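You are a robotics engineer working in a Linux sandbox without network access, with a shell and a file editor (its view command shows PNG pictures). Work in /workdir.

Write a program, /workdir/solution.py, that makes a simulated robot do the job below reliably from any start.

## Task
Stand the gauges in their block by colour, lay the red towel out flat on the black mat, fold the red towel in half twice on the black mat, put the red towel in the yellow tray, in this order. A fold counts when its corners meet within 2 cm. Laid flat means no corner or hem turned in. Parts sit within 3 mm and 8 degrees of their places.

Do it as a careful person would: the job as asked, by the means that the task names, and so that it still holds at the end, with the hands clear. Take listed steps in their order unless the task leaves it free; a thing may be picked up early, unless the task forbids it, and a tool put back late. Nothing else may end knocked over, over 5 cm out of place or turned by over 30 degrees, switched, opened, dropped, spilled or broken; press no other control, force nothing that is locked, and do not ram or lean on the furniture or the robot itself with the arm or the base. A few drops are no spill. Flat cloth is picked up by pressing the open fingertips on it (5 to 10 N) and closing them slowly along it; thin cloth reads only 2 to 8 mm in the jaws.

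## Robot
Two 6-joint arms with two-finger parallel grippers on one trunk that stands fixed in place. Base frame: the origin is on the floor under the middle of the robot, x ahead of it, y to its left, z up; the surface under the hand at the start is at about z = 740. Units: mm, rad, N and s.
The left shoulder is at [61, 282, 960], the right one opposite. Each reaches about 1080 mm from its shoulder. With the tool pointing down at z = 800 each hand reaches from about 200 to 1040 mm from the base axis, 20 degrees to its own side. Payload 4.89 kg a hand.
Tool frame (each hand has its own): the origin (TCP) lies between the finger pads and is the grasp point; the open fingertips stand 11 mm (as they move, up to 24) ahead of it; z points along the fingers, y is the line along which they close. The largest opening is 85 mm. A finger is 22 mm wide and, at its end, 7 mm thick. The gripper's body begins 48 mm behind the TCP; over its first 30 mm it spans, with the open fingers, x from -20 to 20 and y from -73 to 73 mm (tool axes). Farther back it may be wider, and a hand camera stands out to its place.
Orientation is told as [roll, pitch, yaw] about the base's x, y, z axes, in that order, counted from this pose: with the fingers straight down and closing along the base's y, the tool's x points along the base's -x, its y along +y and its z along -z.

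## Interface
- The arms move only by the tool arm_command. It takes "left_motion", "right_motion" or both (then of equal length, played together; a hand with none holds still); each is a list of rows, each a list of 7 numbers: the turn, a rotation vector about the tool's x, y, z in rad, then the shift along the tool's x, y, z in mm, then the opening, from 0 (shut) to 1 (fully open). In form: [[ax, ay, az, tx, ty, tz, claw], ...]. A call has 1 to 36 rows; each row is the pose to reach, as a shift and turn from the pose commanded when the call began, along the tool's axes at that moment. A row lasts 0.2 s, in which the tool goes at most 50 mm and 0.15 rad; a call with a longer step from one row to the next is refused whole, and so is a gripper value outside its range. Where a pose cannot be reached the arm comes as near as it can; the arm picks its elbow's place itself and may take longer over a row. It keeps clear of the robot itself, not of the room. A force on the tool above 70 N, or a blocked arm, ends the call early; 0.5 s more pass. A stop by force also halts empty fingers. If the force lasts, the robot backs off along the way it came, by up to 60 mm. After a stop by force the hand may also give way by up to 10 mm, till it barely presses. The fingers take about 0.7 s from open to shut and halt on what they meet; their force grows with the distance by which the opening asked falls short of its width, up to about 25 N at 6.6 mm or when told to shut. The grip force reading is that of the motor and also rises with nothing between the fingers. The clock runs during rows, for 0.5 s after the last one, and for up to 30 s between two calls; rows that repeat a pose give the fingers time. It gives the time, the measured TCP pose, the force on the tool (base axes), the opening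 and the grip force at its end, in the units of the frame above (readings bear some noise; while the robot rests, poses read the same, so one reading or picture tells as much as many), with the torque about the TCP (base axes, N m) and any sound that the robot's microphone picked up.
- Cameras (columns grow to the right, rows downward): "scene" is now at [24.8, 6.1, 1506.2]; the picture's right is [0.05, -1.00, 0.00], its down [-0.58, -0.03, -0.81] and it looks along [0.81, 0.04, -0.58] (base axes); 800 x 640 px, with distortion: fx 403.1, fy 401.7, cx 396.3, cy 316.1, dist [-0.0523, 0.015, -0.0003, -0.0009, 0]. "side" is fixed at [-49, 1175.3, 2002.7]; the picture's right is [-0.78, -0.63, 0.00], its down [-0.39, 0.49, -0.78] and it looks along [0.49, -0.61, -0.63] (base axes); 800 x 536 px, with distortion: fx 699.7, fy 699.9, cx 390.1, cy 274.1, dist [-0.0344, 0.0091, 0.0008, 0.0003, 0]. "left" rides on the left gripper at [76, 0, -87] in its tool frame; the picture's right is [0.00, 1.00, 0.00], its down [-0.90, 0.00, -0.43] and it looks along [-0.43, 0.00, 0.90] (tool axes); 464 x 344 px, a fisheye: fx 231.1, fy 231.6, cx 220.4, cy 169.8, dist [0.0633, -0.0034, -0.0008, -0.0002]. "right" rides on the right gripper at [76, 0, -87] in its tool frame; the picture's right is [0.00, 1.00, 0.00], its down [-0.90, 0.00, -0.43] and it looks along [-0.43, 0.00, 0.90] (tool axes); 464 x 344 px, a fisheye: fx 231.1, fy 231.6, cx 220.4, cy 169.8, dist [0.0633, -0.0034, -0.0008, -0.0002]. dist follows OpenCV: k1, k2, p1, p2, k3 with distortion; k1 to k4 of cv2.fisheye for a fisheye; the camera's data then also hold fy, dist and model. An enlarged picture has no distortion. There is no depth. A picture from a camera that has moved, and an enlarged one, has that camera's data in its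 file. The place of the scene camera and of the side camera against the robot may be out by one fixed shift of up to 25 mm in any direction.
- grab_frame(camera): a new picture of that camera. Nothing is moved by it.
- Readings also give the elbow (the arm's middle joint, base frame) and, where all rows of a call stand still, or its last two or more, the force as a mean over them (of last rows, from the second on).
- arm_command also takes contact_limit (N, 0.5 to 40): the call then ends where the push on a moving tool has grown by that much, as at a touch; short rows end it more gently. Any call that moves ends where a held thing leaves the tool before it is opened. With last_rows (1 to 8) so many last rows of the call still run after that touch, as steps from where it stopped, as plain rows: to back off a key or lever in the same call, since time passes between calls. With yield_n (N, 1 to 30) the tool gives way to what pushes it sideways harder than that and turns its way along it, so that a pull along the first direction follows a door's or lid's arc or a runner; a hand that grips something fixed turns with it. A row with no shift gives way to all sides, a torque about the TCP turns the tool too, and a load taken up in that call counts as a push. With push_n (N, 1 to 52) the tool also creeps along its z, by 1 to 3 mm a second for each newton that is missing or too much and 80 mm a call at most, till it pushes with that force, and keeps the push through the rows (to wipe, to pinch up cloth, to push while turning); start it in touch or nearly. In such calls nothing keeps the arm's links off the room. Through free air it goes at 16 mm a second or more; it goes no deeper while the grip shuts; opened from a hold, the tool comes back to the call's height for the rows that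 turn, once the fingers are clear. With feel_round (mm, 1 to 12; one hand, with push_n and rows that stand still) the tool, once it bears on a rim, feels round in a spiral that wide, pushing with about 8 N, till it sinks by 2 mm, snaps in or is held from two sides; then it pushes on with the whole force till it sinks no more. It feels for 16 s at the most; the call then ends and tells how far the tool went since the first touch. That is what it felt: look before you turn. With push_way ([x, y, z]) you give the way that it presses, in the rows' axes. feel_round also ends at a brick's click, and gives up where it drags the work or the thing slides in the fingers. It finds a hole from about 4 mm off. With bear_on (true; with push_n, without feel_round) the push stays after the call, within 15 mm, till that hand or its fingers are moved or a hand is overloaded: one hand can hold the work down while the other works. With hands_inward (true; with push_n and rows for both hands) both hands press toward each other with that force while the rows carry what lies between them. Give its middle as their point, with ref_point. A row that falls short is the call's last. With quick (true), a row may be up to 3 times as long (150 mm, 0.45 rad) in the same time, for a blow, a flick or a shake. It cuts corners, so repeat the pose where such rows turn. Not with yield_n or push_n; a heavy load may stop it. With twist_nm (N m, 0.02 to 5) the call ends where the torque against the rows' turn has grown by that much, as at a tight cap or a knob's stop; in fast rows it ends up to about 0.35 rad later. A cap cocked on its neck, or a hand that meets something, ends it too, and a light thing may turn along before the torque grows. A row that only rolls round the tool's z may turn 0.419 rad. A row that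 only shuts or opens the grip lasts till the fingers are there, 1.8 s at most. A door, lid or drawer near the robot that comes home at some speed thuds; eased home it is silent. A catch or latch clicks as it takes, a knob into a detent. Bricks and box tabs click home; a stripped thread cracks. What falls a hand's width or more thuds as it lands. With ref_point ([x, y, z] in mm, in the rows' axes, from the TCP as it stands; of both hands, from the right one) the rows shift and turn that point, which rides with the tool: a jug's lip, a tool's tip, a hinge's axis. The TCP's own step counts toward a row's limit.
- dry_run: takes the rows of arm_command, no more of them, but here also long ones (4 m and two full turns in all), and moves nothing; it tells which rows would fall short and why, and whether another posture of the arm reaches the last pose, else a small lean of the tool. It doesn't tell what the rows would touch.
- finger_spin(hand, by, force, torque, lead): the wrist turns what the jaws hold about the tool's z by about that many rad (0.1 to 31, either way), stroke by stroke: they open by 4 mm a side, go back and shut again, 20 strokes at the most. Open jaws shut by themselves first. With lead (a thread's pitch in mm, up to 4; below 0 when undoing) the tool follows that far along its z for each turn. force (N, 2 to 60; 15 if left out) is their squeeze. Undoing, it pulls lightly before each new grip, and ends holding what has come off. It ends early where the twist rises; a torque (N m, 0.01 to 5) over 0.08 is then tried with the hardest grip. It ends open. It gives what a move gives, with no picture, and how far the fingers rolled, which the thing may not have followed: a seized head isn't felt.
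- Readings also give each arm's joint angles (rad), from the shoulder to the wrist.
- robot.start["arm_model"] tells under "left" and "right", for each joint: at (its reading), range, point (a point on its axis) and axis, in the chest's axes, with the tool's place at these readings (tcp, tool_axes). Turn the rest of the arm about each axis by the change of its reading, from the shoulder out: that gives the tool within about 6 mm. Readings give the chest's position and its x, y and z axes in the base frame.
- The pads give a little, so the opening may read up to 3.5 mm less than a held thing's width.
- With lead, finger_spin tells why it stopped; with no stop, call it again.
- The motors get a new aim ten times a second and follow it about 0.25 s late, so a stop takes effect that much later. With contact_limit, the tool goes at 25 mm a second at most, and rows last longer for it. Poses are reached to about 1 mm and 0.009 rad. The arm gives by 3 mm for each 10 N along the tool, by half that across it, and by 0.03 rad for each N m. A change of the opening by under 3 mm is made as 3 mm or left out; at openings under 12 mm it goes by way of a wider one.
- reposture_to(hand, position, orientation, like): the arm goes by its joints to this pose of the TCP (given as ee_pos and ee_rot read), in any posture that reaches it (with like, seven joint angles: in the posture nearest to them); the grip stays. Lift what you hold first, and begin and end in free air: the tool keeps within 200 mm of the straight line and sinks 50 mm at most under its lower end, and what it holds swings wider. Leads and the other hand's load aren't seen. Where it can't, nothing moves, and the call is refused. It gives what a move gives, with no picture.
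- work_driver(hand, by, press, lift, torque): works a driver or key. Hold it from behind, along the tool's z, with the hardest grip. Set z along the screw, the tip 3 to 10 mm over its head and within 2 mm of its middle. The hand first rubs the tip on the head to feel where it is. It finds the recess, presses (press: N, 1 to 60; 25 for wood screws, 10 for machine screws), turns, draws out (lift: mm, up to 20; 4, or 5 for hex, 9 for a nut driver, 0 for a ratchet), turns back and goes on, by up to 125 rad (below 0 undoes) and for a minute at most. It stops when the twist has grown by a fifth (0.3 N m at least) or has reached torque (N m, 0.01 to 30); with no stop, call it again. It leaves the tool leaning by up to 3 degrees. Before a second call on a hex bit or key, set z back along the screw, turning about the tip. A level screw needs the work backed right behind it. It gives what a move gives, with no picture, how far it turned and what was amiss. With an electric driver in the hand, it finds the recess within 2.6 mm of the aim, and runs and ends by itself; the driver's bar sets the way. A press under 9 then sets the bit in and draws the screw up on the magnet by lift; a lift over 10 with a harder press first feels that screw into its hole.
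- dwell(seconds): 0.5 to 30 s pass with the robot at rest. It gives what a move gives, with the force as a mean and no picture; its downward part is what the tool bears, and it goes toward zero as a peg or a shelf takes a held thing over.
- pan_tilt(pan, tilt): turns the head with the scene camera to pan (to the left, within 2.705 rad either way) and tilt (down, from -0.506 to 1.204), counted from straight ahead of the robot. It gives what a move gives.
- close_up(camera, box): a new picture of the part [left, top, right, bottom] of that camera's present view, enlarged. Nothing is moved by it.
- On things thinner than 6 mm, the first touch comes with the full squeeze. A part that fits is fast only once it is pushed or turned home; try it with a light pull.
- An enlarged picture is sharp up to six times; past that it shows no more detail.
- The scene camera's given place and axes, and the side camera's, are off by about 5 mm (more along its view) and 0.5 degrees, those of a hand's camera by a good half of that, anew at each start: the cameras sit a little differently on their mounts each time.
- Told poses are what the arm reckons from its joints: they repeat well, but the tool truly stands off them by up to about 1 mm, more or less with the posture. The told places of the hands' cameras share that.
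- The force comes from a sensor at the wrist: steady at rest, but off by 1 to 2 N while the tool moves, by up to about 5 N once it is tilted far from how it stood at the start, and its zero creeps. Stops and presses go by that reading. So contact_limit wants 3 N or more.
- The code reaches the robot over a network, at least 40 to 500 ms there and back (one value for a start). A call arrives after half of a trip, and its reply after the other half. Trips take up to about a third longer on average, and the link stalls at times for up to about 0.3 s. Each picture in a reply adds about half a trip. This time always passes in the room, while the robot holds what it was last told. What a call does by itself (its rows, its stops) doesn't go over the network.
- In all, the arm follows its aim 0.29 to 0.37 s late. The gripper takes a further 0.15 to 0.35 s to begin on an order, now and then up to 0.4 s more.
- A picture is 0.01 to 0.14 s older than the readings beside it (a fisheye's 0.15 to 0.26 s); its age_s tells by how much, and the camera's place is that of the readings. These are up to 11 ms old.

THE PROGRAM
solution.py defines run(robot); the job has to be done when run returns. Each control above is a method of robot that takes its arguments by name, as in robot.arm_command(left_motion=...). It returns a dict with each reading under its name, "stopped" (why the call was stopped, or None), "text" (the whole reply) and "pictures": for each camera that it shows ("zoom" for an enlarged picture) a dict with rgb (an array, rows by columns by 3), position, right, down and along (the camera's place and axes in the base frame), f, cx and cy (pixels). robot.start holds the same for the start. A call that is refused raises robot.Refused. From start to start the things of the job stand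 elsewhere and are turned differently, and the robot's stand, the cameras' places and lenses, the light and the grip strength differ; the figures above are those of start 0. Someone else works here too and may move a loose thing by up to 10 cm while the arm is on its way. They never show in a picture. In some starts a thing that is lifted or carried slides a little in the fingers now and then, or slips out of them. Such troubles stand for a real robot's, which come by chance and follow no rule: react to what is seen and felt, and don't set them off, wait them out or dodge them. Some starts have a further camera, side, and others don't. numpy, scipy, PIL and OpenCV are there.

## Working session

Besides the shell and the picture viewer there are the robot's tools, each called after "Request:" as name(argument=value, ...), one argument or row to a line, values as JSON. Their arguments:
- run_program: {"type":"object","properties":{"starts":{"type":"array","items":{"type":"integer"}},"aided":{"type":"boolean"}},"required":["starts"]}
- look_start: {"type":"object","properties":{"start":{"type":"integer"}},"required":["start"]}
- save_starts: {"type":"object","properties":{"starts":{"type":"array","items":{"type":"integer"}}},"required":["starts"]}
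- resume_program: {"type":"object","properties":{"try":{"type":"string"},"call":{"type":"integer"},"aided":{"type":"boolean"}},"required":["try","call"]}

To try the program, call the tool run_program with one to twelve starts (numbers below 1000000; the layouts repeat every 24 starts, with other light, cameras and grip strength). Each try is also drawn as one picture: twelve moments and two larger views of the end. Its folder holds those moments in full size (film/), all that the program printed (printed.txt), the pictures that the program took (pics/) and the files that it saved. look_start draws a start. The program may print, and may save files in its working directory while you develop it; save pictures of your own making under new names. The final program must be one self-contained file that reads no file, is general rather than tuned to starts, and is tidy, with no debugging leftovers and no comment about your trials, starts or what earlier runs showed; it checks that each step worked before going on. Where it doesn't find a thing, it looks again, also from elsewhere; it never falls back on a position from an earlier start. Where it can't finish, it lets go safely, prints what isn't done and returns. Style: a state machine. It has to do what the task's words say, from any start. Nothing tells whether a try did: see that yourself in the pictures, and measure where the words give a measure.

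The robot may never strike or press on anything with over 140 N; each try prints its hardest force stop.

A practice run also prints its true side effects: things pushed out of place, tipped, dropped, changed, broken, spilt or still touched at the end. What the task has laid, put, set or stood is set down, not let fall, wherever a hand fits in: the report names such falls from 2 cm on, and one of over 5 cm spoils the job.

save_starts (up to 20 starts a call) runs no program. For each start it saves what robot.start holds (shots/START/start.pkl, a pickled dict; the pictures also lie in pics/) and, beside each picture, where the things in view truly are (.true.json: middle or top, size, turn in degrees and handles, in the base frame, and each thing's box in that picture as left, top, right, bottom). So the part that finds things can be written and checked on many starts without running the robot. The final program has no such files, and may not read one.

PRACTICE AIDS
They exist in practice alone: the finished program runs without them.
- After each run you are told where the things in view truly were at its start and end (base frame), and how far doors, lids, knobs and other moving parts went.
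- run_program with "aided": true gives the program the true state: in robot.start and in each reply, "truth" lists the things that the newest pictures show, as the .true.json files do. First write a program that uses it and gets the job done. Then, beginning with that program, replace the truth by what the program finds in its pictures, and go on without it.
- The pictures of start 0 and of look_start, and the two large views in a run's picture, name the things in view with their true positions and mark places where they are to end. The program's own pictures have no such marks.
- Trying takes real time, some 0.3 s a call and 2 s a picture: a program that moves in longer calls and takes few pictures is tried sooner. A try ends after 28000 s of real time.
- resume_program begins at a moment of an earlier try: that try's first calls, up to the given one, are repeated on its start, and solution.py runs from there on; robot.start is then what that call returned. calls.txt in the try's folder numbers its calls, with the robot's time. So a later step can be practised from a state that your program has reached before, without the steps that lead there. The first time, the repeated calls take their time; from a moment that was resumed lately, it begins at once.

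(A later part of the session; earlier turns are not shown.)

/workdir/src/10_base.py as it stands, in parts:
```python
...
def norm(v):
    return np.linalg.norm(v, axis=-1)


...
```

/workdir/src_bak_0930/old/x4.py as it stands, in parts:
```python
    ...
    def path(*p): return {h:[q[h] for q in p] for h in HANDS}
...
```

Request:
run_program(
  starts=[212,213,214,215,216,217,218,219,220,221,222,223],
  aided=false,
)

```text
start 212: the program ran to its end; ended at 676 s after 270 calls; force stops 0; side effects: none; picture: runs/051_start212/film.png
truly, at the start (base frame, mm): red pin gauge middle [685.0, 406.0, 750.0], turned 40.0 degrees; orange pin gauge middle [808.0, 280.0, 770.0], turned -73.0 degrees; yellow pin gauge middle [700.0, 307.0, 770.0], turned -113.0 degrees; green pin gauge middle [851.0, 431.0, 770.0], turned 24.0 degrees; blue pin gauge middle [644.0, 462.0, 770.0], turned -42.0 degrees; black pin gauge middle [807.0, 370.0, 774.0], turned -90.0 degrees; red towel middle [730.0, -377.0, 759.0], its own corners [[723.0, -392.0, 741.0], [742.0, -458.0, 755.0], [747.0, -462.0, 751.0], [676.0, -271.0, 741.0]], 23% lying open; black mat top [850.0, 30.0, 742.0], turned -90.0 degrees; towel tray top [1047.0, -327.0, 744.0], turned -82.0 degrees; grey drip stand middle [780.0, 370.0, 752.0], turned -90.0 degrees; yellow tray middle [1047.0, -327.0, 755.0], turned -82.0 degrees
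truly, at the end (base frame, mm): red pin gauge middle [948.0, 420.0, 779.0], turned -170.0 degrees; orange pin gauge middle [947.0, 370.0, 779.0], turned -65.0 degrees; yellow pin gauge middle [947.0, 319.0, 779.0], turned -105.0 degrees; green pin gauge middle [893.0, 420.0, 779.0], turned 28.0 degrees; blue pin gauge middle [893.0, 370.0, 779.0], turned -28.0 degrees; black pin gauge middle [893.0, 319.0, 779.0], turned -75.0 degrees; red towel middle [1039.0, -326.0, 750.0], its own corners [[963.0, -248.0, 747.0], [961.0, -256.0, 751.0], [963.0, -244.0, 748.0], [960.0, -250.0, 748.0]], 24% lying open; black mat top [850.0, 30.0, 742.0], turned -90.0 degrees; towel tray top [1047.0, -327.0, 744.0], turned -82.0 degrees

start 213: the program ran to its end; ended at 1068 s after 375 calls; force stops 0; side effects: none; picture: runs/051_start213/film.png
truly, at the start (base frame, mm): red pin gauge middle [689.0, 347.0, 751.0], turned -85.0 degrees; orange pin gauge middle [822.0, 216.0, 770.0], turned 70.0 degrees; yellow pin gauge middle [762.0, 220.0, 770.0], turned -48.0 degrees; green pin gauge middle [792.0, 383.0, 774.0], turned -79.0 degrees; blue pin gauge middle [654.0, 301.0, 770.0], turned 25.0 degrees; black pin gauge middle [833.0, 385.0, 751.0], turned 168.0 degrees; red towel middle [718.0, -393.0, 759.0], its own corners [[713.0, -412.0, 741.0], [721.0, -473.0, 747.0], [734.0, -501.0, 741.0], [696.0, -283.0, 741.0]], 21% lying open; black mat top [850.0, -20.0, 742.0], turned -90.0 degrees; towel tray top [1015.0, -412.0, 744.0], turned -101.0 degrees; grey drip stand middle [775.0, 328.0, 752.0], turned -79.0 degrees
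truly, at the end (base frame, mm): red pin gauge middle [947.0, 369.0, 779.0], turned -160.0 degrees; orange pin gauge middle [947.0, 320.0, 779.0], turned 67.0 degrees; yellow pin gauge middle [948.0, 269.0, 779.0], turned -64.0 degrees; green pin gauge middle [893.0, 369.0, 779.0], turned -77.0 degrees; blue pin gauge middle [893.0, 319.0, 779.0], turned 13.0 degrees; black pin gauge middle [894.0, 270.0, 779.0], turned 47.0 degrees; red towel middle [1005.0, -407.0, 749.0], its own corners [[962.0, -307.0, 752.0], [956.0, -307.0, 751.0], [956.0, -305.0, 745.0], [964.0, -316.0, 758.0]], 26% lying open; black mat top [850.0, -20.0, 742.0], turned -90.0 degrees; towel tray top [1015.0, -412.0, 744.0], turned -101.0 degrees

start 214: the program ran to its end; ended at 634 s after 262 calls; force stops 0; side effects: none; picture: runs/051_start214/film.png
truly, at the start (base frame, mm): red pin gauge middle [716.0, 361.0, 750.0], turned -164.0 degrees; orange pin gauge middle [840.0, 319.0, 774.0], turned -90.0 degrees; yellow pin gauge middle [738.0, 278.0, 770.0], turned 155.0 degrees; green pin gauge middle [840.0, 419.0, 774.0], turned -90.0 degrees; blue pin gauge middle [863.0, 491.0, 770.0], turned -4.0 degrees; black pin gauge middle [840.0, 369.0, 774.0], turned -90.0 degrees; red towel middle [737.0, -334.0, 761.0], its own corners [[725.0, -372.0, 741.0], [768.0, -419.0, 764.0], [785.0, -398.0, 760.0], [668.0, -281.0, 755.0]], 23% lying open; black mat top [850.0, 30.0, 742.0], turned -90.0 degrees; towel tray top [1048.0, -356.0, 744.0], turned -69.0 degrees; grey drip stand middle [813.0, 369.0, 752.0], turned -90.0 degrees
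truly, at the end (base frame, mm): red pin gauge middle [948.0, 419.0, 779.0], turned 91.0 degrees; orange pin gauge middle [947.0, 370.0, 779.0], turned -97.0 degrees; yellow pin gauge middle [948.0, 320.0, 779.0], turned 154.0 degrees; green pin gauge middle [894.0, 420.0, 779.0], turned -90.0 degrees; blue pin gauge middle [893.0, 370.0, 779.0], turned -19.0 degrees; black pin gauge middle [893.0, 319.0, 779.0], turned -68.0 degrees; red towel middle [1052.0, -358.0, 751.0], its own corners [[961.0, -294.0, 748.0], [965.0, -306.0, 748.0], [971.0, -298.0, 747.0], [972.0, -294.0, 745.0]], 24% lying open; black mat top [850.0, 30.0, 742.0], turned -90.0 degrees; towel tray top [1048.0, -356.0, 744.0], turned -69.0 degrees

start 215: the program ran to its end; ended at 1234 s after 399 calls; force stops 0; side effects: none; picture: runs/051_start215/film.png
truly, at the start (base frame, mm): red pin gauge middle [697.0, 430.0, 750.0], turned -162.0 degrees; orange pin gauge middle [807.0, 320.0, 774.0], turned -90.0 degrees; yellow pin gauge middle [662.0, 305.0, 770.0], turned 8.0 degrees; green pin gauge middle [846.0, 481.0, 770.0], turned 123.0 degrees; blue pin gauge middle [788.0, 509.0, 770.0], turned -142.0 degrees; black pin gauge middle [844.0, 373.0, 770.0], turned -134.0 degrees; red towel middle [705.0, -336.0, 758.0], its own corners [[702.0, -371.0, 741.0], [709.0, -428.0, 752.0], [688.0, -401.0, 765.0], [666.0, -216.0, 741.0]], 25% lying open; black mat top [850.0, 30.0, 742.0], turned -90.0 degrees; towel tray top [1059.0, -357.0, 744.0], turned -102.0 degrees; grey drip stand middle [780.0, 370.0, 752.0], turned -90.0 degrees
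truly, at the end (base frame, mm): red pin gauge middle [947.0, 420.0, 779.0], turned 103.0 degrees; orange pin gauge middle [947.0, 369.0, 779.0], turned -75.0 degrees; yellow pin gauge middle [947.0, 319.0, 779.0], turned 27.0 degrees; green pin gauge middle [893.0, 419.0, 779.0], turned 113.0 degrees; blue pin gauge middle [894.0, 369.0, 779.0], turned -124.0 degrees; black pin gauge middle [893.0, 319.0, 779.0], turned -115.0 degrees; red towel middle [1059.0, -356.0, 750.0], its own corners [[1002.0, -264.0, 760.0], [999.0, -266.0, 745.0], [1001.0, -263.0, 746.0], [1001.0, -266.0, 751.0]], 25% lying open; black mat top [850.0, 30.0, 742.0], turned -90.0 degrees; towel tray top [1059.0, -357.0, 744.0], turned -102.0 degrees

start 216: the program ran to its end; ended at 589 s after 245 calls; force stops 0; side effects: none; picture: runs/051_start216/film.png
truly, at the start (base frame, mm): red pin gauge middle [699.0, 373.0, 751.0], turned -89.0 degrees; orange pin gauge middle [831.0, 287.0, 751.0], turned 4.0 degrees; yellow pin gauge middle [700.0, 322.0, 770.0], turned -101.0 degrees; green pin gauge middle [691.0, 480.0, 770.0], turned 111.0 degrees; blue pin gauge middle [637.0, 313.0, 770.0], turned -44.0 degrees; black pin gauge middle [809.0, 382.0, 774.0], turned -92.0 degrees; red towel middle [695.0, -354.0, 760.0], its own corners [[702.0, -393.0, 743.0], [715.0, -438.0, 763.0], [728.0, -441.0, 770.0], [660.0, -225.0, 741.0]], 26% lying open; black mat top [850.0, 30.0, 742.0], turned -90.0 degrees; towel tray top [999.0, -385.0, 744.0], turned -90.0 degrees; grey drip stand middle [782.0, 383.0, 752.0], turned -92.0 degrees
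truly, at the end (base frame, mm): red pin gauge middle [947.0, 420.0, 779.0], turned 169.0 degrees; orange pin gauge middle [947.0, 369.0, 779.0], turned 152.0 degrees; yellow pin gauge middle [947.0, 319.0, 779.0], turned -88.0 degrees; green pin gauge middle [893.0, 419.0, 779.0], turned 97.0 degrees; blue pin gauge middle [894.0, 369.0, 779.0], turned -58.0 degrees; black pin gauge middle [894.0, 319.0, 779.0], turned -90.0 degrees; red towel middle [997.0, -386.0, 749.0], its own corners [[937.0, -296.0, 757.0], [941.0, -292.0, 745.0], [942.0, -295.0, 747.0], [936.0, -294.0, 754.0]], 25% lying open; black mat top [850.0, 30.0, 742.0], turned -90.0 degrees; towel tray top [999.0, -385.0, 744.0], turned -90.0 degrees; grey drip stand middle [782.0, 383.0, 752.0], turned -92.0 degrees

start 217: the program ran to its end; ended at 653 s after 270 calls; force stops 0; side effects: none; picture: runs/051_start217/film.png
truly, at the start (base frame, mm): red pin gauge middle [679.0, 311.0, 750.0], turned 57.0 degrees; orange pin gauge middle [760.0, 227.0, 770.0], turned -8.0 degrees; yellow pin gauge middle [680.0, 235.0, 770.0], turned -94.0 degrees; green pin gauge middle [792.0, 433.0, 770.0], turned -177.0 degrees; blue pin gauge middle [802.0, 470.0, 770.0], turned -1.0 degrees; black pin gauge middle [850.0, 340.0, 767.0], turned -28.0 degrees; red towel middle [732.0, -362.0, 758.0], its own corners [[721.0, -381.0, 741.0], [746.0, -447.0, 758.0], [783.0, -449.0, 744.0], [714.0, -268.0, 741.0]], 23% lying open; black mat top [850.0, -20.0, 742.0], turned -90.0 degrees; towel tray top [1087.0, -376.0, 744.0], turned -88.0 degrees; grey drip stand middle [780.0, 320.0, 752.0], turned -90.0 degrees
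truly, at the end (base frame, mm): red pin gauge middle [947.0, 369.0, 779.0], turned 95.0 degrees; orange pin gauge middle [948.0, 319.0, 779.0], turned -61.0 degrees; yellow pin gauge middle [947.0, 269.0, 779.0], turned -80.0 degrees; green pin gauge middle [893.0, 369.0, 779.0], turned 111.0 degrees; blue pin gauge middle [893.0, 319.0, 779.0], turned 17.0 degrees; black pin gauge middle [893.0, 269.0, 779.0], turned -24.0 degrees; red towel middle [1070.0, -384.0, 749.0], its own corners [[1000.0, -302.0, 747.0], [991.0, -321.0, 757.0], [997.0, -299.0, 745.0], [993.0, -305.0, 746.0]], 26% lying open; black mat top [850.0, -20.0, 742.0], turned -90.0 degrees; towel tray top [1087.0, -376.0, 744.0], turned -88.0 degrees

start 218: the program ran to its end; ended at 827 s after 306 calls; force stops 0; side effects: none; picture: runs/051_start218/film.png
truly, at the start (base frame, mm): red pin gauge middle [686.0, 348.0, 750.0], turned -44.0 degrees; orange pin gauge middle [807.0, 320.0, 774.0], turned -90.0 degrees; yellow pin gauge middle [757.0, 279.0, 770.0], turned 15.0 degrees; green pin gauge middle [681.0, 460.0, 770.0], turned -6.0 degrees; blue pin gauge middle [682.0, 415.0, 770.0], turned -71.0 degrees; black pin gauge middle [847.0, 391.0, 770.0], turned -146.0 degrees; red towel middle [748.0, -345.0, 761.0], its own corners [[740.0, -364.0, 741.0], [728.0, -433.0, 759.0], [718.0, -407.0, 773.0], [702.0, -234.0, 741.0]], 23% lying open; black mat top [850.0, 30.0, 742.0], turned -90.0 degrees; towel tray top [1053.0, -366.0, 744.0], turned -70.0 degrees; grey drip stand middle [780.0, 370.0, 752.0], turned -90.0 degrees
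truly, at the end (base frame, mm): red pin gauge middle [947.0, 419.0, 779.0], turned 85.0 degrees; orange pin gauge middle [947.0, 369.0, 779.0], turned -86.0 degrees; yellow pin gauge middle [947.0, 320.0, 779.0], turned 7.0 degrees; green pin gauge middle [893.0, 419.0, 779.0], turned -65.0 degrees; blue pin gauge middle [893.0, 369.0, 779.0], turned -59.0 degrees; black pin gauge middle [893.0, 319.0, 779.0], turned -152.0 degrees; red towel middle [1050.0, -359.0, 749.0], its own corners [[968.0, -285.0, 747.0], [966.0, -285.0, 746.0], [971.0, -289.0, 750.0], [968.0, -286.0, 749.0]], 24% lying open; black mat top [850.0, 30.0, 742.0], turned -90.0 degrees; towel tray top [1053.0, -366.0, 744.0], turned -70.0 degrees

start 219: the program ran to its end; ended at 781 s after 318 calls; force stops 0; side effects: none; picture: runs/051_start219/film.png
truly, at the start (base frame, mm): red pin gauge middle [753.0, 470.0, 774.0], turned -90.0 degrees; orange pin gauge middle [821.0, 352.0, 752.0], turned -179.0 degrees; yellow pin gauge middle [676.0, 418.0, 770.0], turned 39.0 degrees; green pin gauge middle [732.0, 562.0, 770.0], turned 15.0 degrees; blue pin gauge middle [743.0, 612.0, 770.0], turned 159.0 degrees; black pin gauge middle [851.0, 530.0, 770.0], turned 60.0 degrees; red towel middle [720.0, -260.0, 763.0], its own corners [[699.0, -278.0, 741.0], [706.0, -336.0, 759.0], [710.0, -346.0, 751.0], [692.0, -154.0, 741.0]], 22% lying open; black mat top [850.0, 130.0, 742.0], turned -90.0 degrees; towel tray top [1079.0, -261.0, 744.0], turned -59.0 degrees; grey drip stand middle [780.0, 470.0, 752.0], turned -90.0 degrees
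truly, at the end (base frame, mm): red pin gauge middle [947.0, 519.0, 779.0], turned -88.0 degrees; orange pin gauge middle [947.0, 470.0, 779.0], turned -81.0 degrees; yellow pin gauge middle [947.0, 420.0, 779.0], turned 27.0 degrees; green pin gauge middle [893.0, 520.0, 779.0], turned 16.0 degrees; blue pin gauge middle [893.0, 470.0, 779.0], turned 164.0 degrees; black pin gauge middle [893.0, 420.0, 779.0], turned 58.0 degrees; red towel middle [1039.0, -254.0, 749.0], its own corners [[943.0, -207.0, 751.0], [942.0, -214.0, 758.0], [941.0, -216.0, 760.0], [943.0, -207.0, 750.0]], 25% lying open; black mat top [850.0, 130.0, 742.0], turned -90.0 degrees; towel tray top [1079.0, -261.0, 744.0], turned -59.0 degrees; grey drip stand middle [780.0, 470.0, 752.0], turned -90.0 degrees

start 220: the program ran to its end; ended at 1028 s after 344 calls; force stops 0; side effects: none; picture: runs/051_start220/film.png
truly, at the start (base frame, mm): red pin gauge middle [708.0, 293.0, 750.0], turned -168.0 degrees; orange pin gauge middle [815.0, 250.0, 770.0], turned 21.0 degrees; yellow pin gauge middle [755.0, 257.0, 750.0], turned -9.0 degrees; green pin gauge middle [840.0, 414.0, 774.0], turned -97.0 degrees; blue pin gauge middle [646.0, 268.0, 770.0], turned -178.0 degrees; black pin gauge middle [833.0, 365.0, 774.0], turned -97.0 degrees; red towel middle [716.0, -390.0, 762.0], its own corners [[697.0, -409.0, 741.0], [729.0, -479.0, 747.0], [673.0, -446.0, 771.0], [749.0, -326.0, 741.0]], 20% lying open; black mat top [850.0, -20.0, 742.0], turned -90.0 degrees; towel tray top [1073.0, -411.0, 744.0], turned -82.0 degrees
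truly, at the end (base frame, mm): red pin gauge middle [948.0, 370.0, 779.0], turned 97.0 degrees; orange pin gauge middle [947.0, 319.0, 779.0], turned 21.0 degrees; yellow pin gauge middle [947.0, 270.0, 779.0], turned 5.0 degrees; green pin gauge middle [893.0, 369.0, 779.0], turned -63.0 degrees; blue pin gauge middle [893.0, 320.0, 779.0], turned 168.0 degrees; black pin gauge middle [893.0, 270.0, 779.0], turned -112.0 degrees; red towel middle [1065.0, -404.0, 749.0], its own corners [[995.0, -317.0, 755.0], [997.0, -328.0, 749.0], [997.0, -327.0, 751.0], [994.0, -318.0, 754.0]], 25% lying open; black mat top [850.0, -20.0, 742.0], turned -90.0 degrees; towel tray top [1073.0, -411.0, 744.0], turned -82.0 degrees

start 221: the program ran to its end; ended at 1015 s after 388 calls; force stops 0; side effects: none; picture: runs/051_start221/film.png
truly, at the start (base frame, mm): red pin gauge middle [668.0, 370.0, 750.0], turned -73.0 degrees; orange pin gauge middle [832.0, 219.0, 770.0], turned 59.0 degrees; yellow pin gauge middle [712.0, 274.0, 770.0], turned 71.0 degrees; green pin gauge middle [833.0, 441.0, 770.0], turned -51.0 degrees; blue pin gauge middle [639.0, 425.0, 770.0], turned -133.0 degrees; black pin gauge middle [807.0, 320.0, 774.0], turned -90.0 degrees; red towel middle [724.0, -401.0, 760.0], its own corners [[721.0, -420.0, 741.0], [760.0, -488.0, 754.0], [755.0, -486.0, 775.0], [663.0, -297.0, 741.0]], 24% lying open; black mat top [850.0, -20.0, 742.0], turned -90.0 degrees; towel tray top [1055.0, -417.0, 744.0], turned -98.0 degrees; grey drip stand middle [780.0, 320.0, 752.0], turned -90.0 degrees
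truly, at the end (base frame, mm): red pin gauge middle [947.0, 369.0, 779.0], turned 65.0 degrees; orange pin gauge middle [947.0, 320.0, 779.0], turned 63.0 degrees; yellow pin gauge middle [948.0, 270.0, 779.0], turned 65.0 degrees; green pin gauge middle [893.0, 369.0, 779.0], turned -68.0 degrees; blue pin gauge middle [894.0, 320.0, 779.0], turned -116.0 degrees; black pin gauge middle [893.0, 270.0, 779.0], turned -81.0 degrees; red towel middle [1050.0, -415.0, 749.0], its own corners [[992.0, -323.0, 746.0], [993.0, -324.0, 745.0], [989.0, -328.0, 761.0], [988.0, -325.0, 746.0]], 25% lying open; black mat top [850.0, -20.0, 742.0], turned -90.0 degrees; towel tray top [1055.0, -417.0, 744.0], turned -98.0 degrees

start 222: the program ran to its end; ended at 777 s after 296 calls; force stops 0; side effects: none; picture: runs/051_start222/film.png
truly, at the start (base frame, mm): red pin gauge middle [644.0, 337.0, 750.0], turned -4.0 degrees; orange pin gauge middle [826.0, 259.0, 751.0], turned 174.0 degrees; yellow pin gauge middle [666.0, 270.0, 770.0], turned 126.0 degrees; green pin gauge middle [645.0, 486.0, 770.0], turned 142.0 degrees; blue pin gauge middle [704.0, 450.0, 770.0], turned 120.0 degrees; black pin gauge middle [807.0, 370.0, 774.0], turned -90.0 degrees; red towel middle [741.0, -336.0, 760.0], its own corners [[731.0, -364.0, 741.0], [734.0, -412.0, 766.0], [739.0, -415.0, 766.0], [700.0, -224.0, 741.0]], 23% lying open; black mat top [850.0, 30.0, 742.0], turned -90.0 degrees; towel tray top [1080.0, -365.0, 744.0], turned -84.0 degrees; grey drip stand middle [780.0, 370.0, 752.0], turned -90.0 degrees
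truly, at the end (base frame, mm): red pin gauge middle [947.0, 420.0, 779.0], turned 93.0 degrees; orange pin gauge middle [947.0, 370.0, 779.0], turned -156.0 degrees; yellow pin gauge middle [947.0, 319.0, 779.0], turned 106.0 degrees; green pin gauge middle [893.0, 420.0, 779.0], turned 155.0 degrees; blue pin gauge middle [893.0, 370.0, 779.0], turned 109.0 degrees; black pin gauge middle [894.0, 320.0, 779.0], turned -75.0 degrees; red towel middle [1068.0, -358.0, 749.0], its own corners [[1002.0, -274.0, 748.0], [998.0, -274.0, 750.0], [996.0, -275.0, 753.0], [1004.0, -272.0, 748.0]], 25% lying open; black mat top [850.0, 30.0, 742.0], turned -90.0 degrees; towel tray top [1080.0, -365.0, 744.0], turned -84.0 degrees

start 223: the program ran to its end; ended at 1145 s after 438 calls; force stops 0; side effects: none; picture: runs/051_start223/film.png
truly, at the start (base frame, mm): red pin gauge middle [711.0, 364.0, 750.0], turned 174.0 degrees; orange pin gauge middle [839.0, 288.0, 770.0], turned 34.0 degrees; yellow pin gauge middle [774.0, 264.0, 770.0], turned -54.0 degrees; green pin gauge middle [895.0, 516.0, 770.0], turned 132.0 degrees; blue pin gauge middle [852.0, 533.0, 770.0], turned -100.0 degrees; black pin gauge middle [853.0, 439.0, 770.0], turned 87.0 degrees; red towel middle [723.0, -347.0, 758.0], its own corners [[727.0, -388.0, 744.0], [746.0, -439.0, 763.0], [731.0, -414.0, 763.0], [697.0, -238.0, 741.0]], 28% lying open; black mat top [850.0, 30.0, 742.0], turned -90.0 degrees; towel tray top [1066.0, -339.0, 744.0], turned -85.0 degrees; grey drip stand middle [780.0, 370.0, 752.0], turned -90.0 degrees
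truly, at the end (base frame, mm): red pin gauge middle [947.0, 420.0, 779.0], turned 153.0 degrees; orange pin gauge middle [947.0, 370.0, 779.0], turned 44.0 degrees; yellow pin gauge middle [947.0, 320.0, 779.0], turned -45.0 degrees; green pin gauge middle [893.0, 420.0, 779.0], turned 118.0 degrees; blue pin gauge middle [893.0, 369.0, 779.0], turned -119.0 degrees; black pin gauge middle [893.0, 320.0, 779.0], turned 85.0 degrees; red towel middle [1068.0, -337.0, 749.0], its own corners [[998.0, -252.0, 749.0], [997.0, -253.0, 751.0], [998.0, -252.0, 752.0], [997.0, -255.0, 747.0]], 25% lying open; black mat top [850.0, 30.0, 742.0], turned -90.0 degrees; towel tray top [1066.0, -339.0, 744.0], turned -85.0 degrees
```

```bash
cd /workdir; cat > /tmp/c.py <<'E'
import numpy as np, itertools
D={212:[[963,-248,747],[961,-256,751],[963,-244,748],[960,-250,748]],
213:[[962,-307,752],[956,-307,751],[956,-305,745],[964,-316,758]],
214:[[961,-294,748],[965,-306,748],[971,-298,747],[972,-294,745]],
215:[[1002,-264,760],[999,-266,745],[1001,-263,746],[1001,-266,751]],
216:[[937,-296,757],[941,-292,745],[942,-295,747],[936,-294,754]],
217:[[1000,-302,747],[991,-321,757],[997,-299,745],[993,-305,746]],
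218:[[968,-285,747],[966,-285,746],[971,-289,750],[968,-286,749]],
219:[[943,-207,751],[942,-214,758],[941,-216,760],[943,-207,750]],
220:[[995,-317,755],[997,-328,749],[997,-327,751],[994,-318,754]],
221:[[992,-323,746],[993,-324,745],[989,-328,761],[988,-325,746]],
222:[[1002,-274,748],[998,-274,750],[996,-275,753],[1004,-272,748]],
223:[[998,-252,749],[997,-253,751],[998,-252,752],[997,-255,747]]}
for k,v in D.items():
    v=np.array(v,float)
    print(k, 'max3d %.1f'%max(np.linalg.norm(a-b) for a,b in itertools.combinations(v,2)), 'max2d %.1f'%max(np.linalg.norm((a-b)[:2]) for a,b in itertools.combinations(v,2)))
E
python3 /tmp/c.py; for s in 212 213 214 215 216 217 218 219 220 221 222 223; do echo "== $s"; cat runs/051_start$s/printed.txt; done; ls runs/051_start217 runs/051_start217/pics | head -120
```

```text
212 max3d 12.5 max2d 12.2
213 max3d 18.8 max2d 13.6
214 max3d 14.2 max2d 13.9
215 max3d 15.4 max2d 3.6
216 max3d 13.3 max2d 6.1
217 max3d 25.8 max2d 22.8
218 max3d 7.5 max2d 6.4
219 max3d 13.6 max2d 9.2
220 max3d 12.7 max2d 11.2
221 max3d 17.0 max2d 5.8
222 max3d 9.9 max2d 8.5
223 max3d 5.9 max2d 3.2
== 212
== 213
== 214
== 215
== 216
== 217
== 218
== 219
== 220
== 221
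== 222
== 223
runs/051_start217:
calls.txt
film
film.png
pics
printed.txt
solution.py

runs/051_start217/pics:
000_left.json
000_left.png
000_right.json
000_right.png
000_scene.json
000_scene.png
000_side.json
000_side.png
003_scene.json
003_scene.png
004_scene.json
004_scene.png
006_zoom.json
006_zoom.png
009_zoom.json
009_zoom.png
011_zoom.json
011_zoom.png
014_zoom.json
014_zoom.png
016_zoom.json
016_zoom.png
019_zoom.json
019_zoom.png
021_scene.json
021_scene.png
023_zoom.json
023_zoom.png
026_zoom.json
026_zoom.png
028_scene.json
028_scene.png
030_zoom.json
030_zoom.png
033_zoom.json
033_zoom.png
035_zoom.json
035_zoom.png
038_zoom.json
038_zoom.png
041_zoom.json
041_zoom.png
059_zoom.json
059_zoom.png
061_zoom.json
061_zoom.png
069_zoom.json
069_zoom.png
079_zoom.json
079_zoom.png
081_zoom.json
081_zoom.png
090_zoom.json
090_zoom.png
100_zoom.json
100_zoom.png
102_zoom.json
102_zoom.png
111_zoom.json
111_zoom.png
120_zoom.json
120_zoom.png
122_zoom.json
122_zoom.png
131_zoom.json
131_zoom.png
140_zoom.json
140_zoom.png
142_zoom.json
142_zoom.png
149_zoom.json
149_zoom.png
158_zoom.json
158_zoom.png
160_zoom.json
160_zoom.png
163_zoom.json
163_zoom.png
178_zoom.json
178_zoom.png
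180_zoom.json
180_zoom.png
188_zoom.json
188_zoom.png
196_zoom.json
196_zoom.png
199_zoom.json
199_zoom.png
201_scene.json
201_scene.png
203_zoom.json
203_zoom.png
214_zoom.json
214_zoom.png
227_zoom.json
227_zoom.png
237_zoom.json
237_zoom.png
246_zoom.json
246_zoom.png
253_zoom.json
253_zoom.png
259_zoom.json
259_zoom.png
268_zoom.json
268_zoom.png
275_zoom.json
275_zoom.png
277_zoom.json
277_zoom.png
287_zoom.json
```

View /workdir/runs/051_start217/film.png

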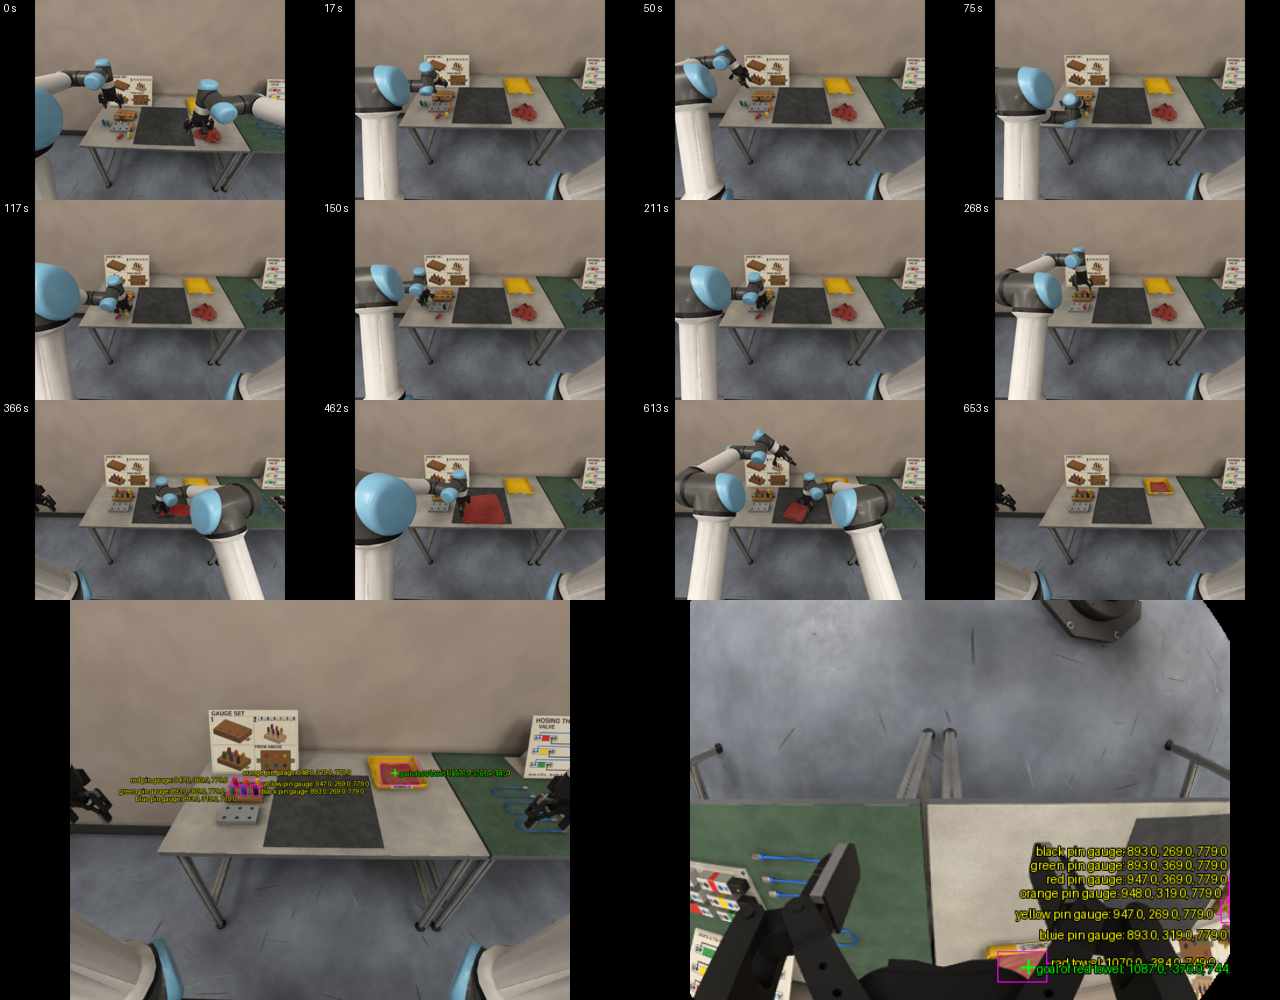

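```bash
cd /workdir; tail -60 runs/051_start217/calls.txt | cut -c1-170; ls runs/051_start217/pics | grep png | tail -22 | tr '\n' ' '
```

```text
211 458.4 s arm_command
212 461.6 s arm_command
213 465.6 s arm_command
214 465.7 s close_up
215 470.7 s arm_command
216 476.1 s arm_command
217 477.6 s arm_command
218 482.6 s arm_command
219 485.1 s arm_command
220 485.2 s close_up
221 488.9 s arm_command
222 493.2 s arm_command
223 497.1 s arm_command
224 499.4 s arm_command
225 500.9 s arm_command
226 504.0 s arm_command
227 507.9 s arm_command
228 508.0 s close_up
229 513.3 s arm_command
230 516.9 s arm_command
231 518.5 s arm_command
232 523.5 s arm_command
233 526.1 s arm_command
234 526.1 s close_up
235 530.0 s arm_command
236 530.1 s close_up
237 534.5 s arm_command
238 544.0 s arm_command
239 546.0 s arm_command
240 548.1 s arm_command
241 555.0 s arm_command
242 558.1 s arm_command
243 559.8 s arm_command
244 564.4 s arm_command
245 564.5 s close_up
246 572.5 s arm_command
247 574.4 s arm_command
248 578.3 s arm_command
249 585.7 s arm_command
250 588.7 s arm_command
251 591.3 s arm_command
252 593.6 s arm_command
253 596.0 s arm_command
254 600.5 s arm_command
255 604.4 s arm_command
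256 604.4 s close_up
257 608.4 s arm_command
258 608.5 s close_up
259 613.3 s arm_command
260 624.5 s arm_command
261 625.8 s arm_command
262 631.4 s arm_command
263 631.5 s close_up
264 636.9 s arm_command
265 639.4 s arm_command
266 641.1 s arm_command
267 645.1 s arm_command
268 648.4 s arm_command
269 648.6 s close_up
270 652.9 s arm_command
163_zoom.png 178_zoom.png 180_zoom.png 188_zoom.png 196_zoom.png 199_zoom.png 201_scene.png 203_zoom.png 214_zoom.png 227_zoom.png 237_zoom.png 246_zoom.png 253_zoom.png 259_zoom.png 268_zoom.png 275_zoom.png 277_zoom.png 287_zoom.png 299_zoom.png 301_zoom.png 307_zoom.png 314_zoom.png 
```

```bash
cd /workdir; cat > /tmp/m.py <<'E'
import sys,glob,os
from PIL import Image, ImageDraw
starts=[int(a) for a in sys.argv[3:]]
n=int(sys.argv[2])
W,H=210,170
im=Image.new('RGB',(W*n,H*len(starts)))
d=ImageDraw.Draw(im)
for r,s in enumerate(starts):
    fs=sorted(glob.glob(f'runs/051_start{s}/pics/*_zoom.png'))[-n:]
    for c,f in enumerate(fs):
        p=Image.open(f).convert('RGB'); p.thumbnail((W,H))
        im.paste(p,(c*W,r*H)); d.text((c*W+2,r*H+2),f'{s} {os.path.basename(f)[:3]}',fill=(255,255,0))
im.save(sys.argv[1])
E
python3 /tmp/m.py /tmp/m1.png 9 212 213 214 215 216 217; python3 /tmp/m.py /tmp/m2.png 9 218 219 220 221 222 223
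```

```text
(no output)
```

View /tmp/m1.png

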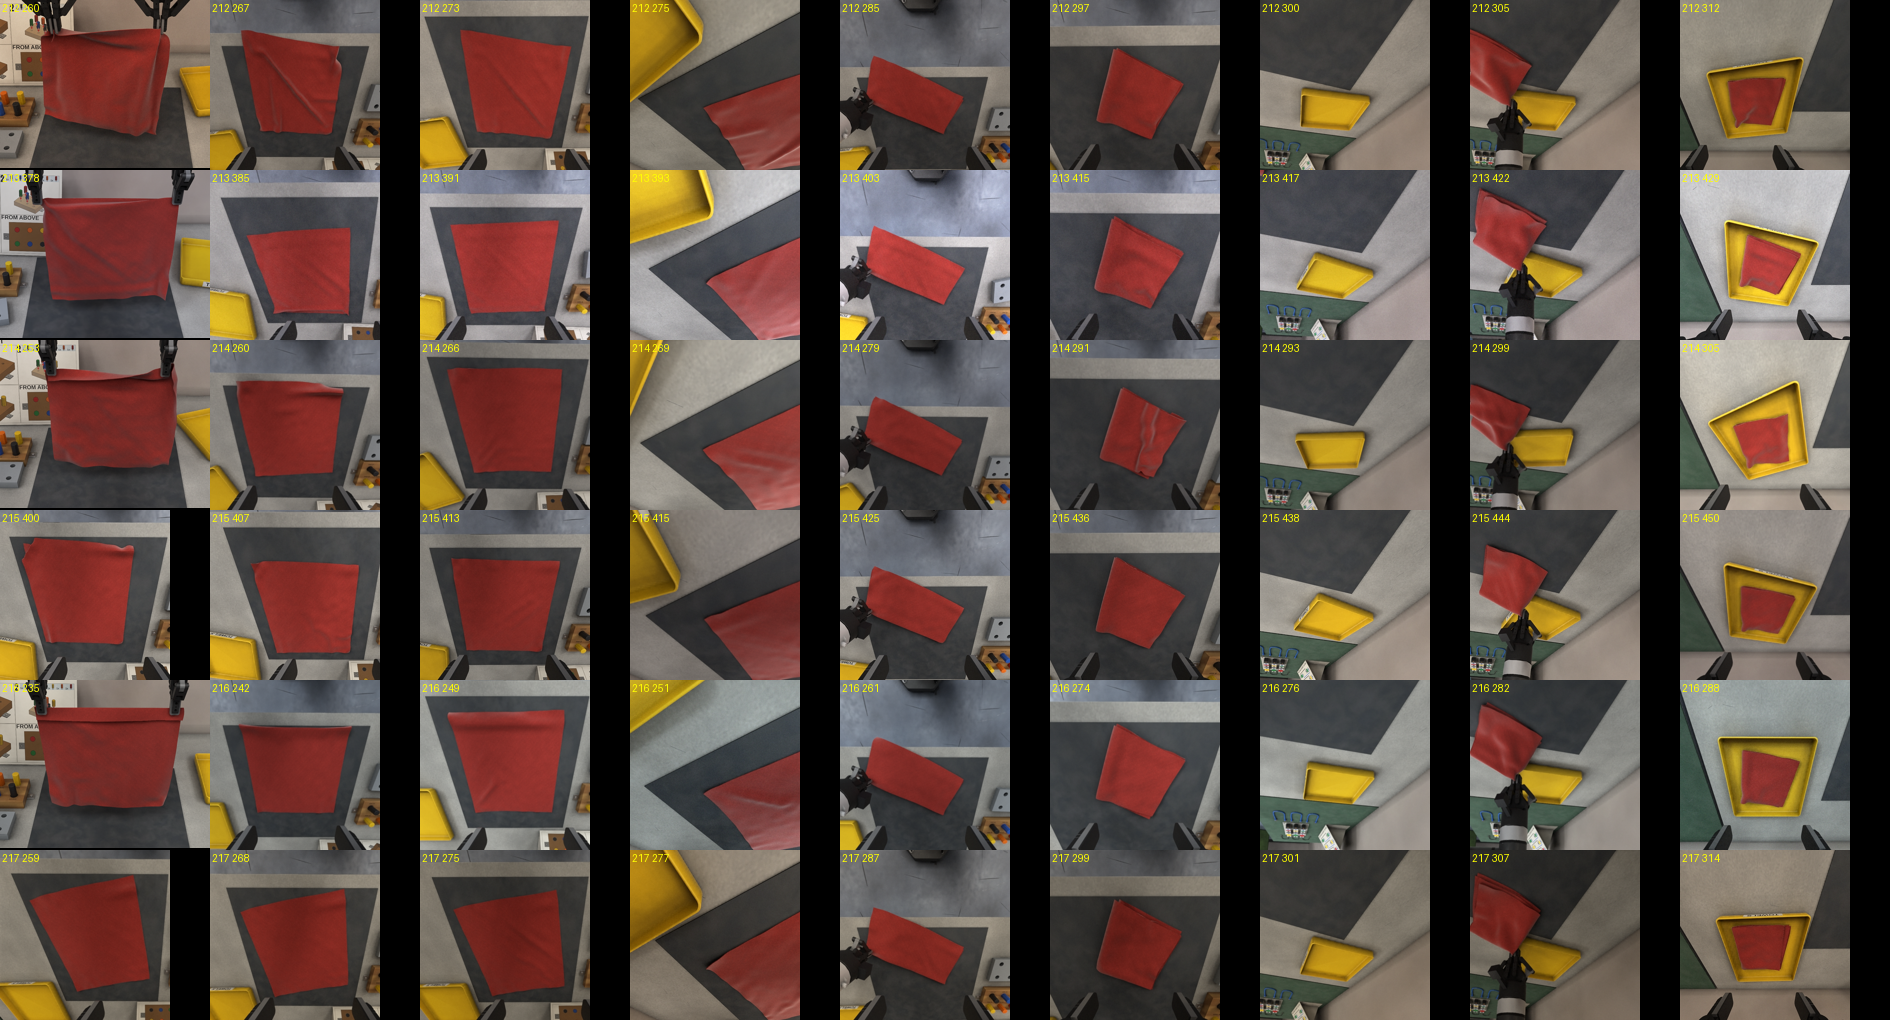

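View /tmp/m2.png

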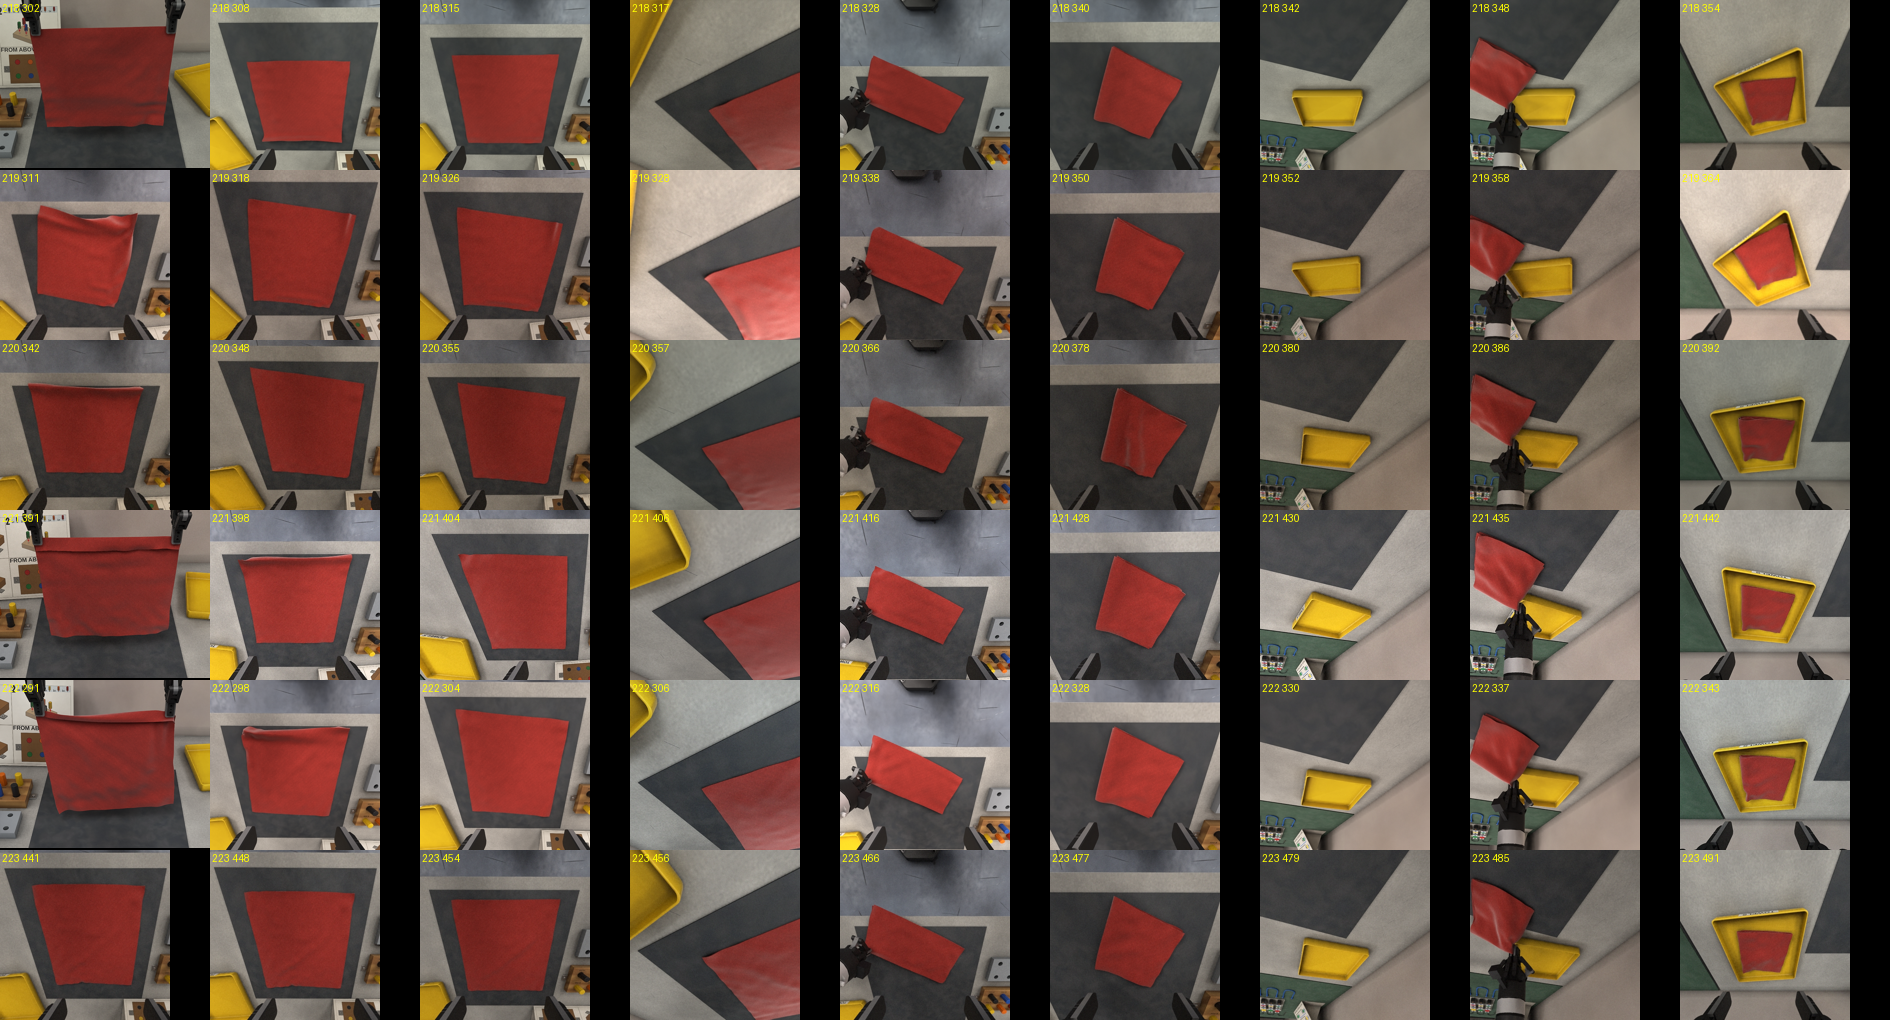

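```bash
cd /workdir; cat > /tmp/m2.py <<'E'
import sys,glob,os
from PIL import Image, ImageDraw
idx=int(sys.argv[2])
W=480
im=Image.new('RGB',(W*4,W*3))
d=ImageDraw.Draw(im)
for i,s in enumerate(range(212,224)):
    f=sorted(glob.glob(f'runs/051_start{s}/pics/*_zoom.png'))[idx]
    p=Image.open(f).convert('RGB')
    w,h=p.size
    m=float(sys.argv[3])
    p=p.crop((int(w*m),int(h*m),int(w*(1-m)),int(h*(1-m)))).resize((W,W),Image.LANCZOS)
    im.paste(p,((i%4)*W,(i//4)*W)); d.text(((i%4)*W+2,(i//4)*W+2),f'{s} {os.path.basename(f)[:3]}',fill=(255,255,0))
im.save(sys.argv[1])
E
python3 /tmp/m2.py /tmp/flat.png -7 0.08; python3 /tmp/m2.py /tmp/pack.png -4 0.17
```

```text
(no output)
```

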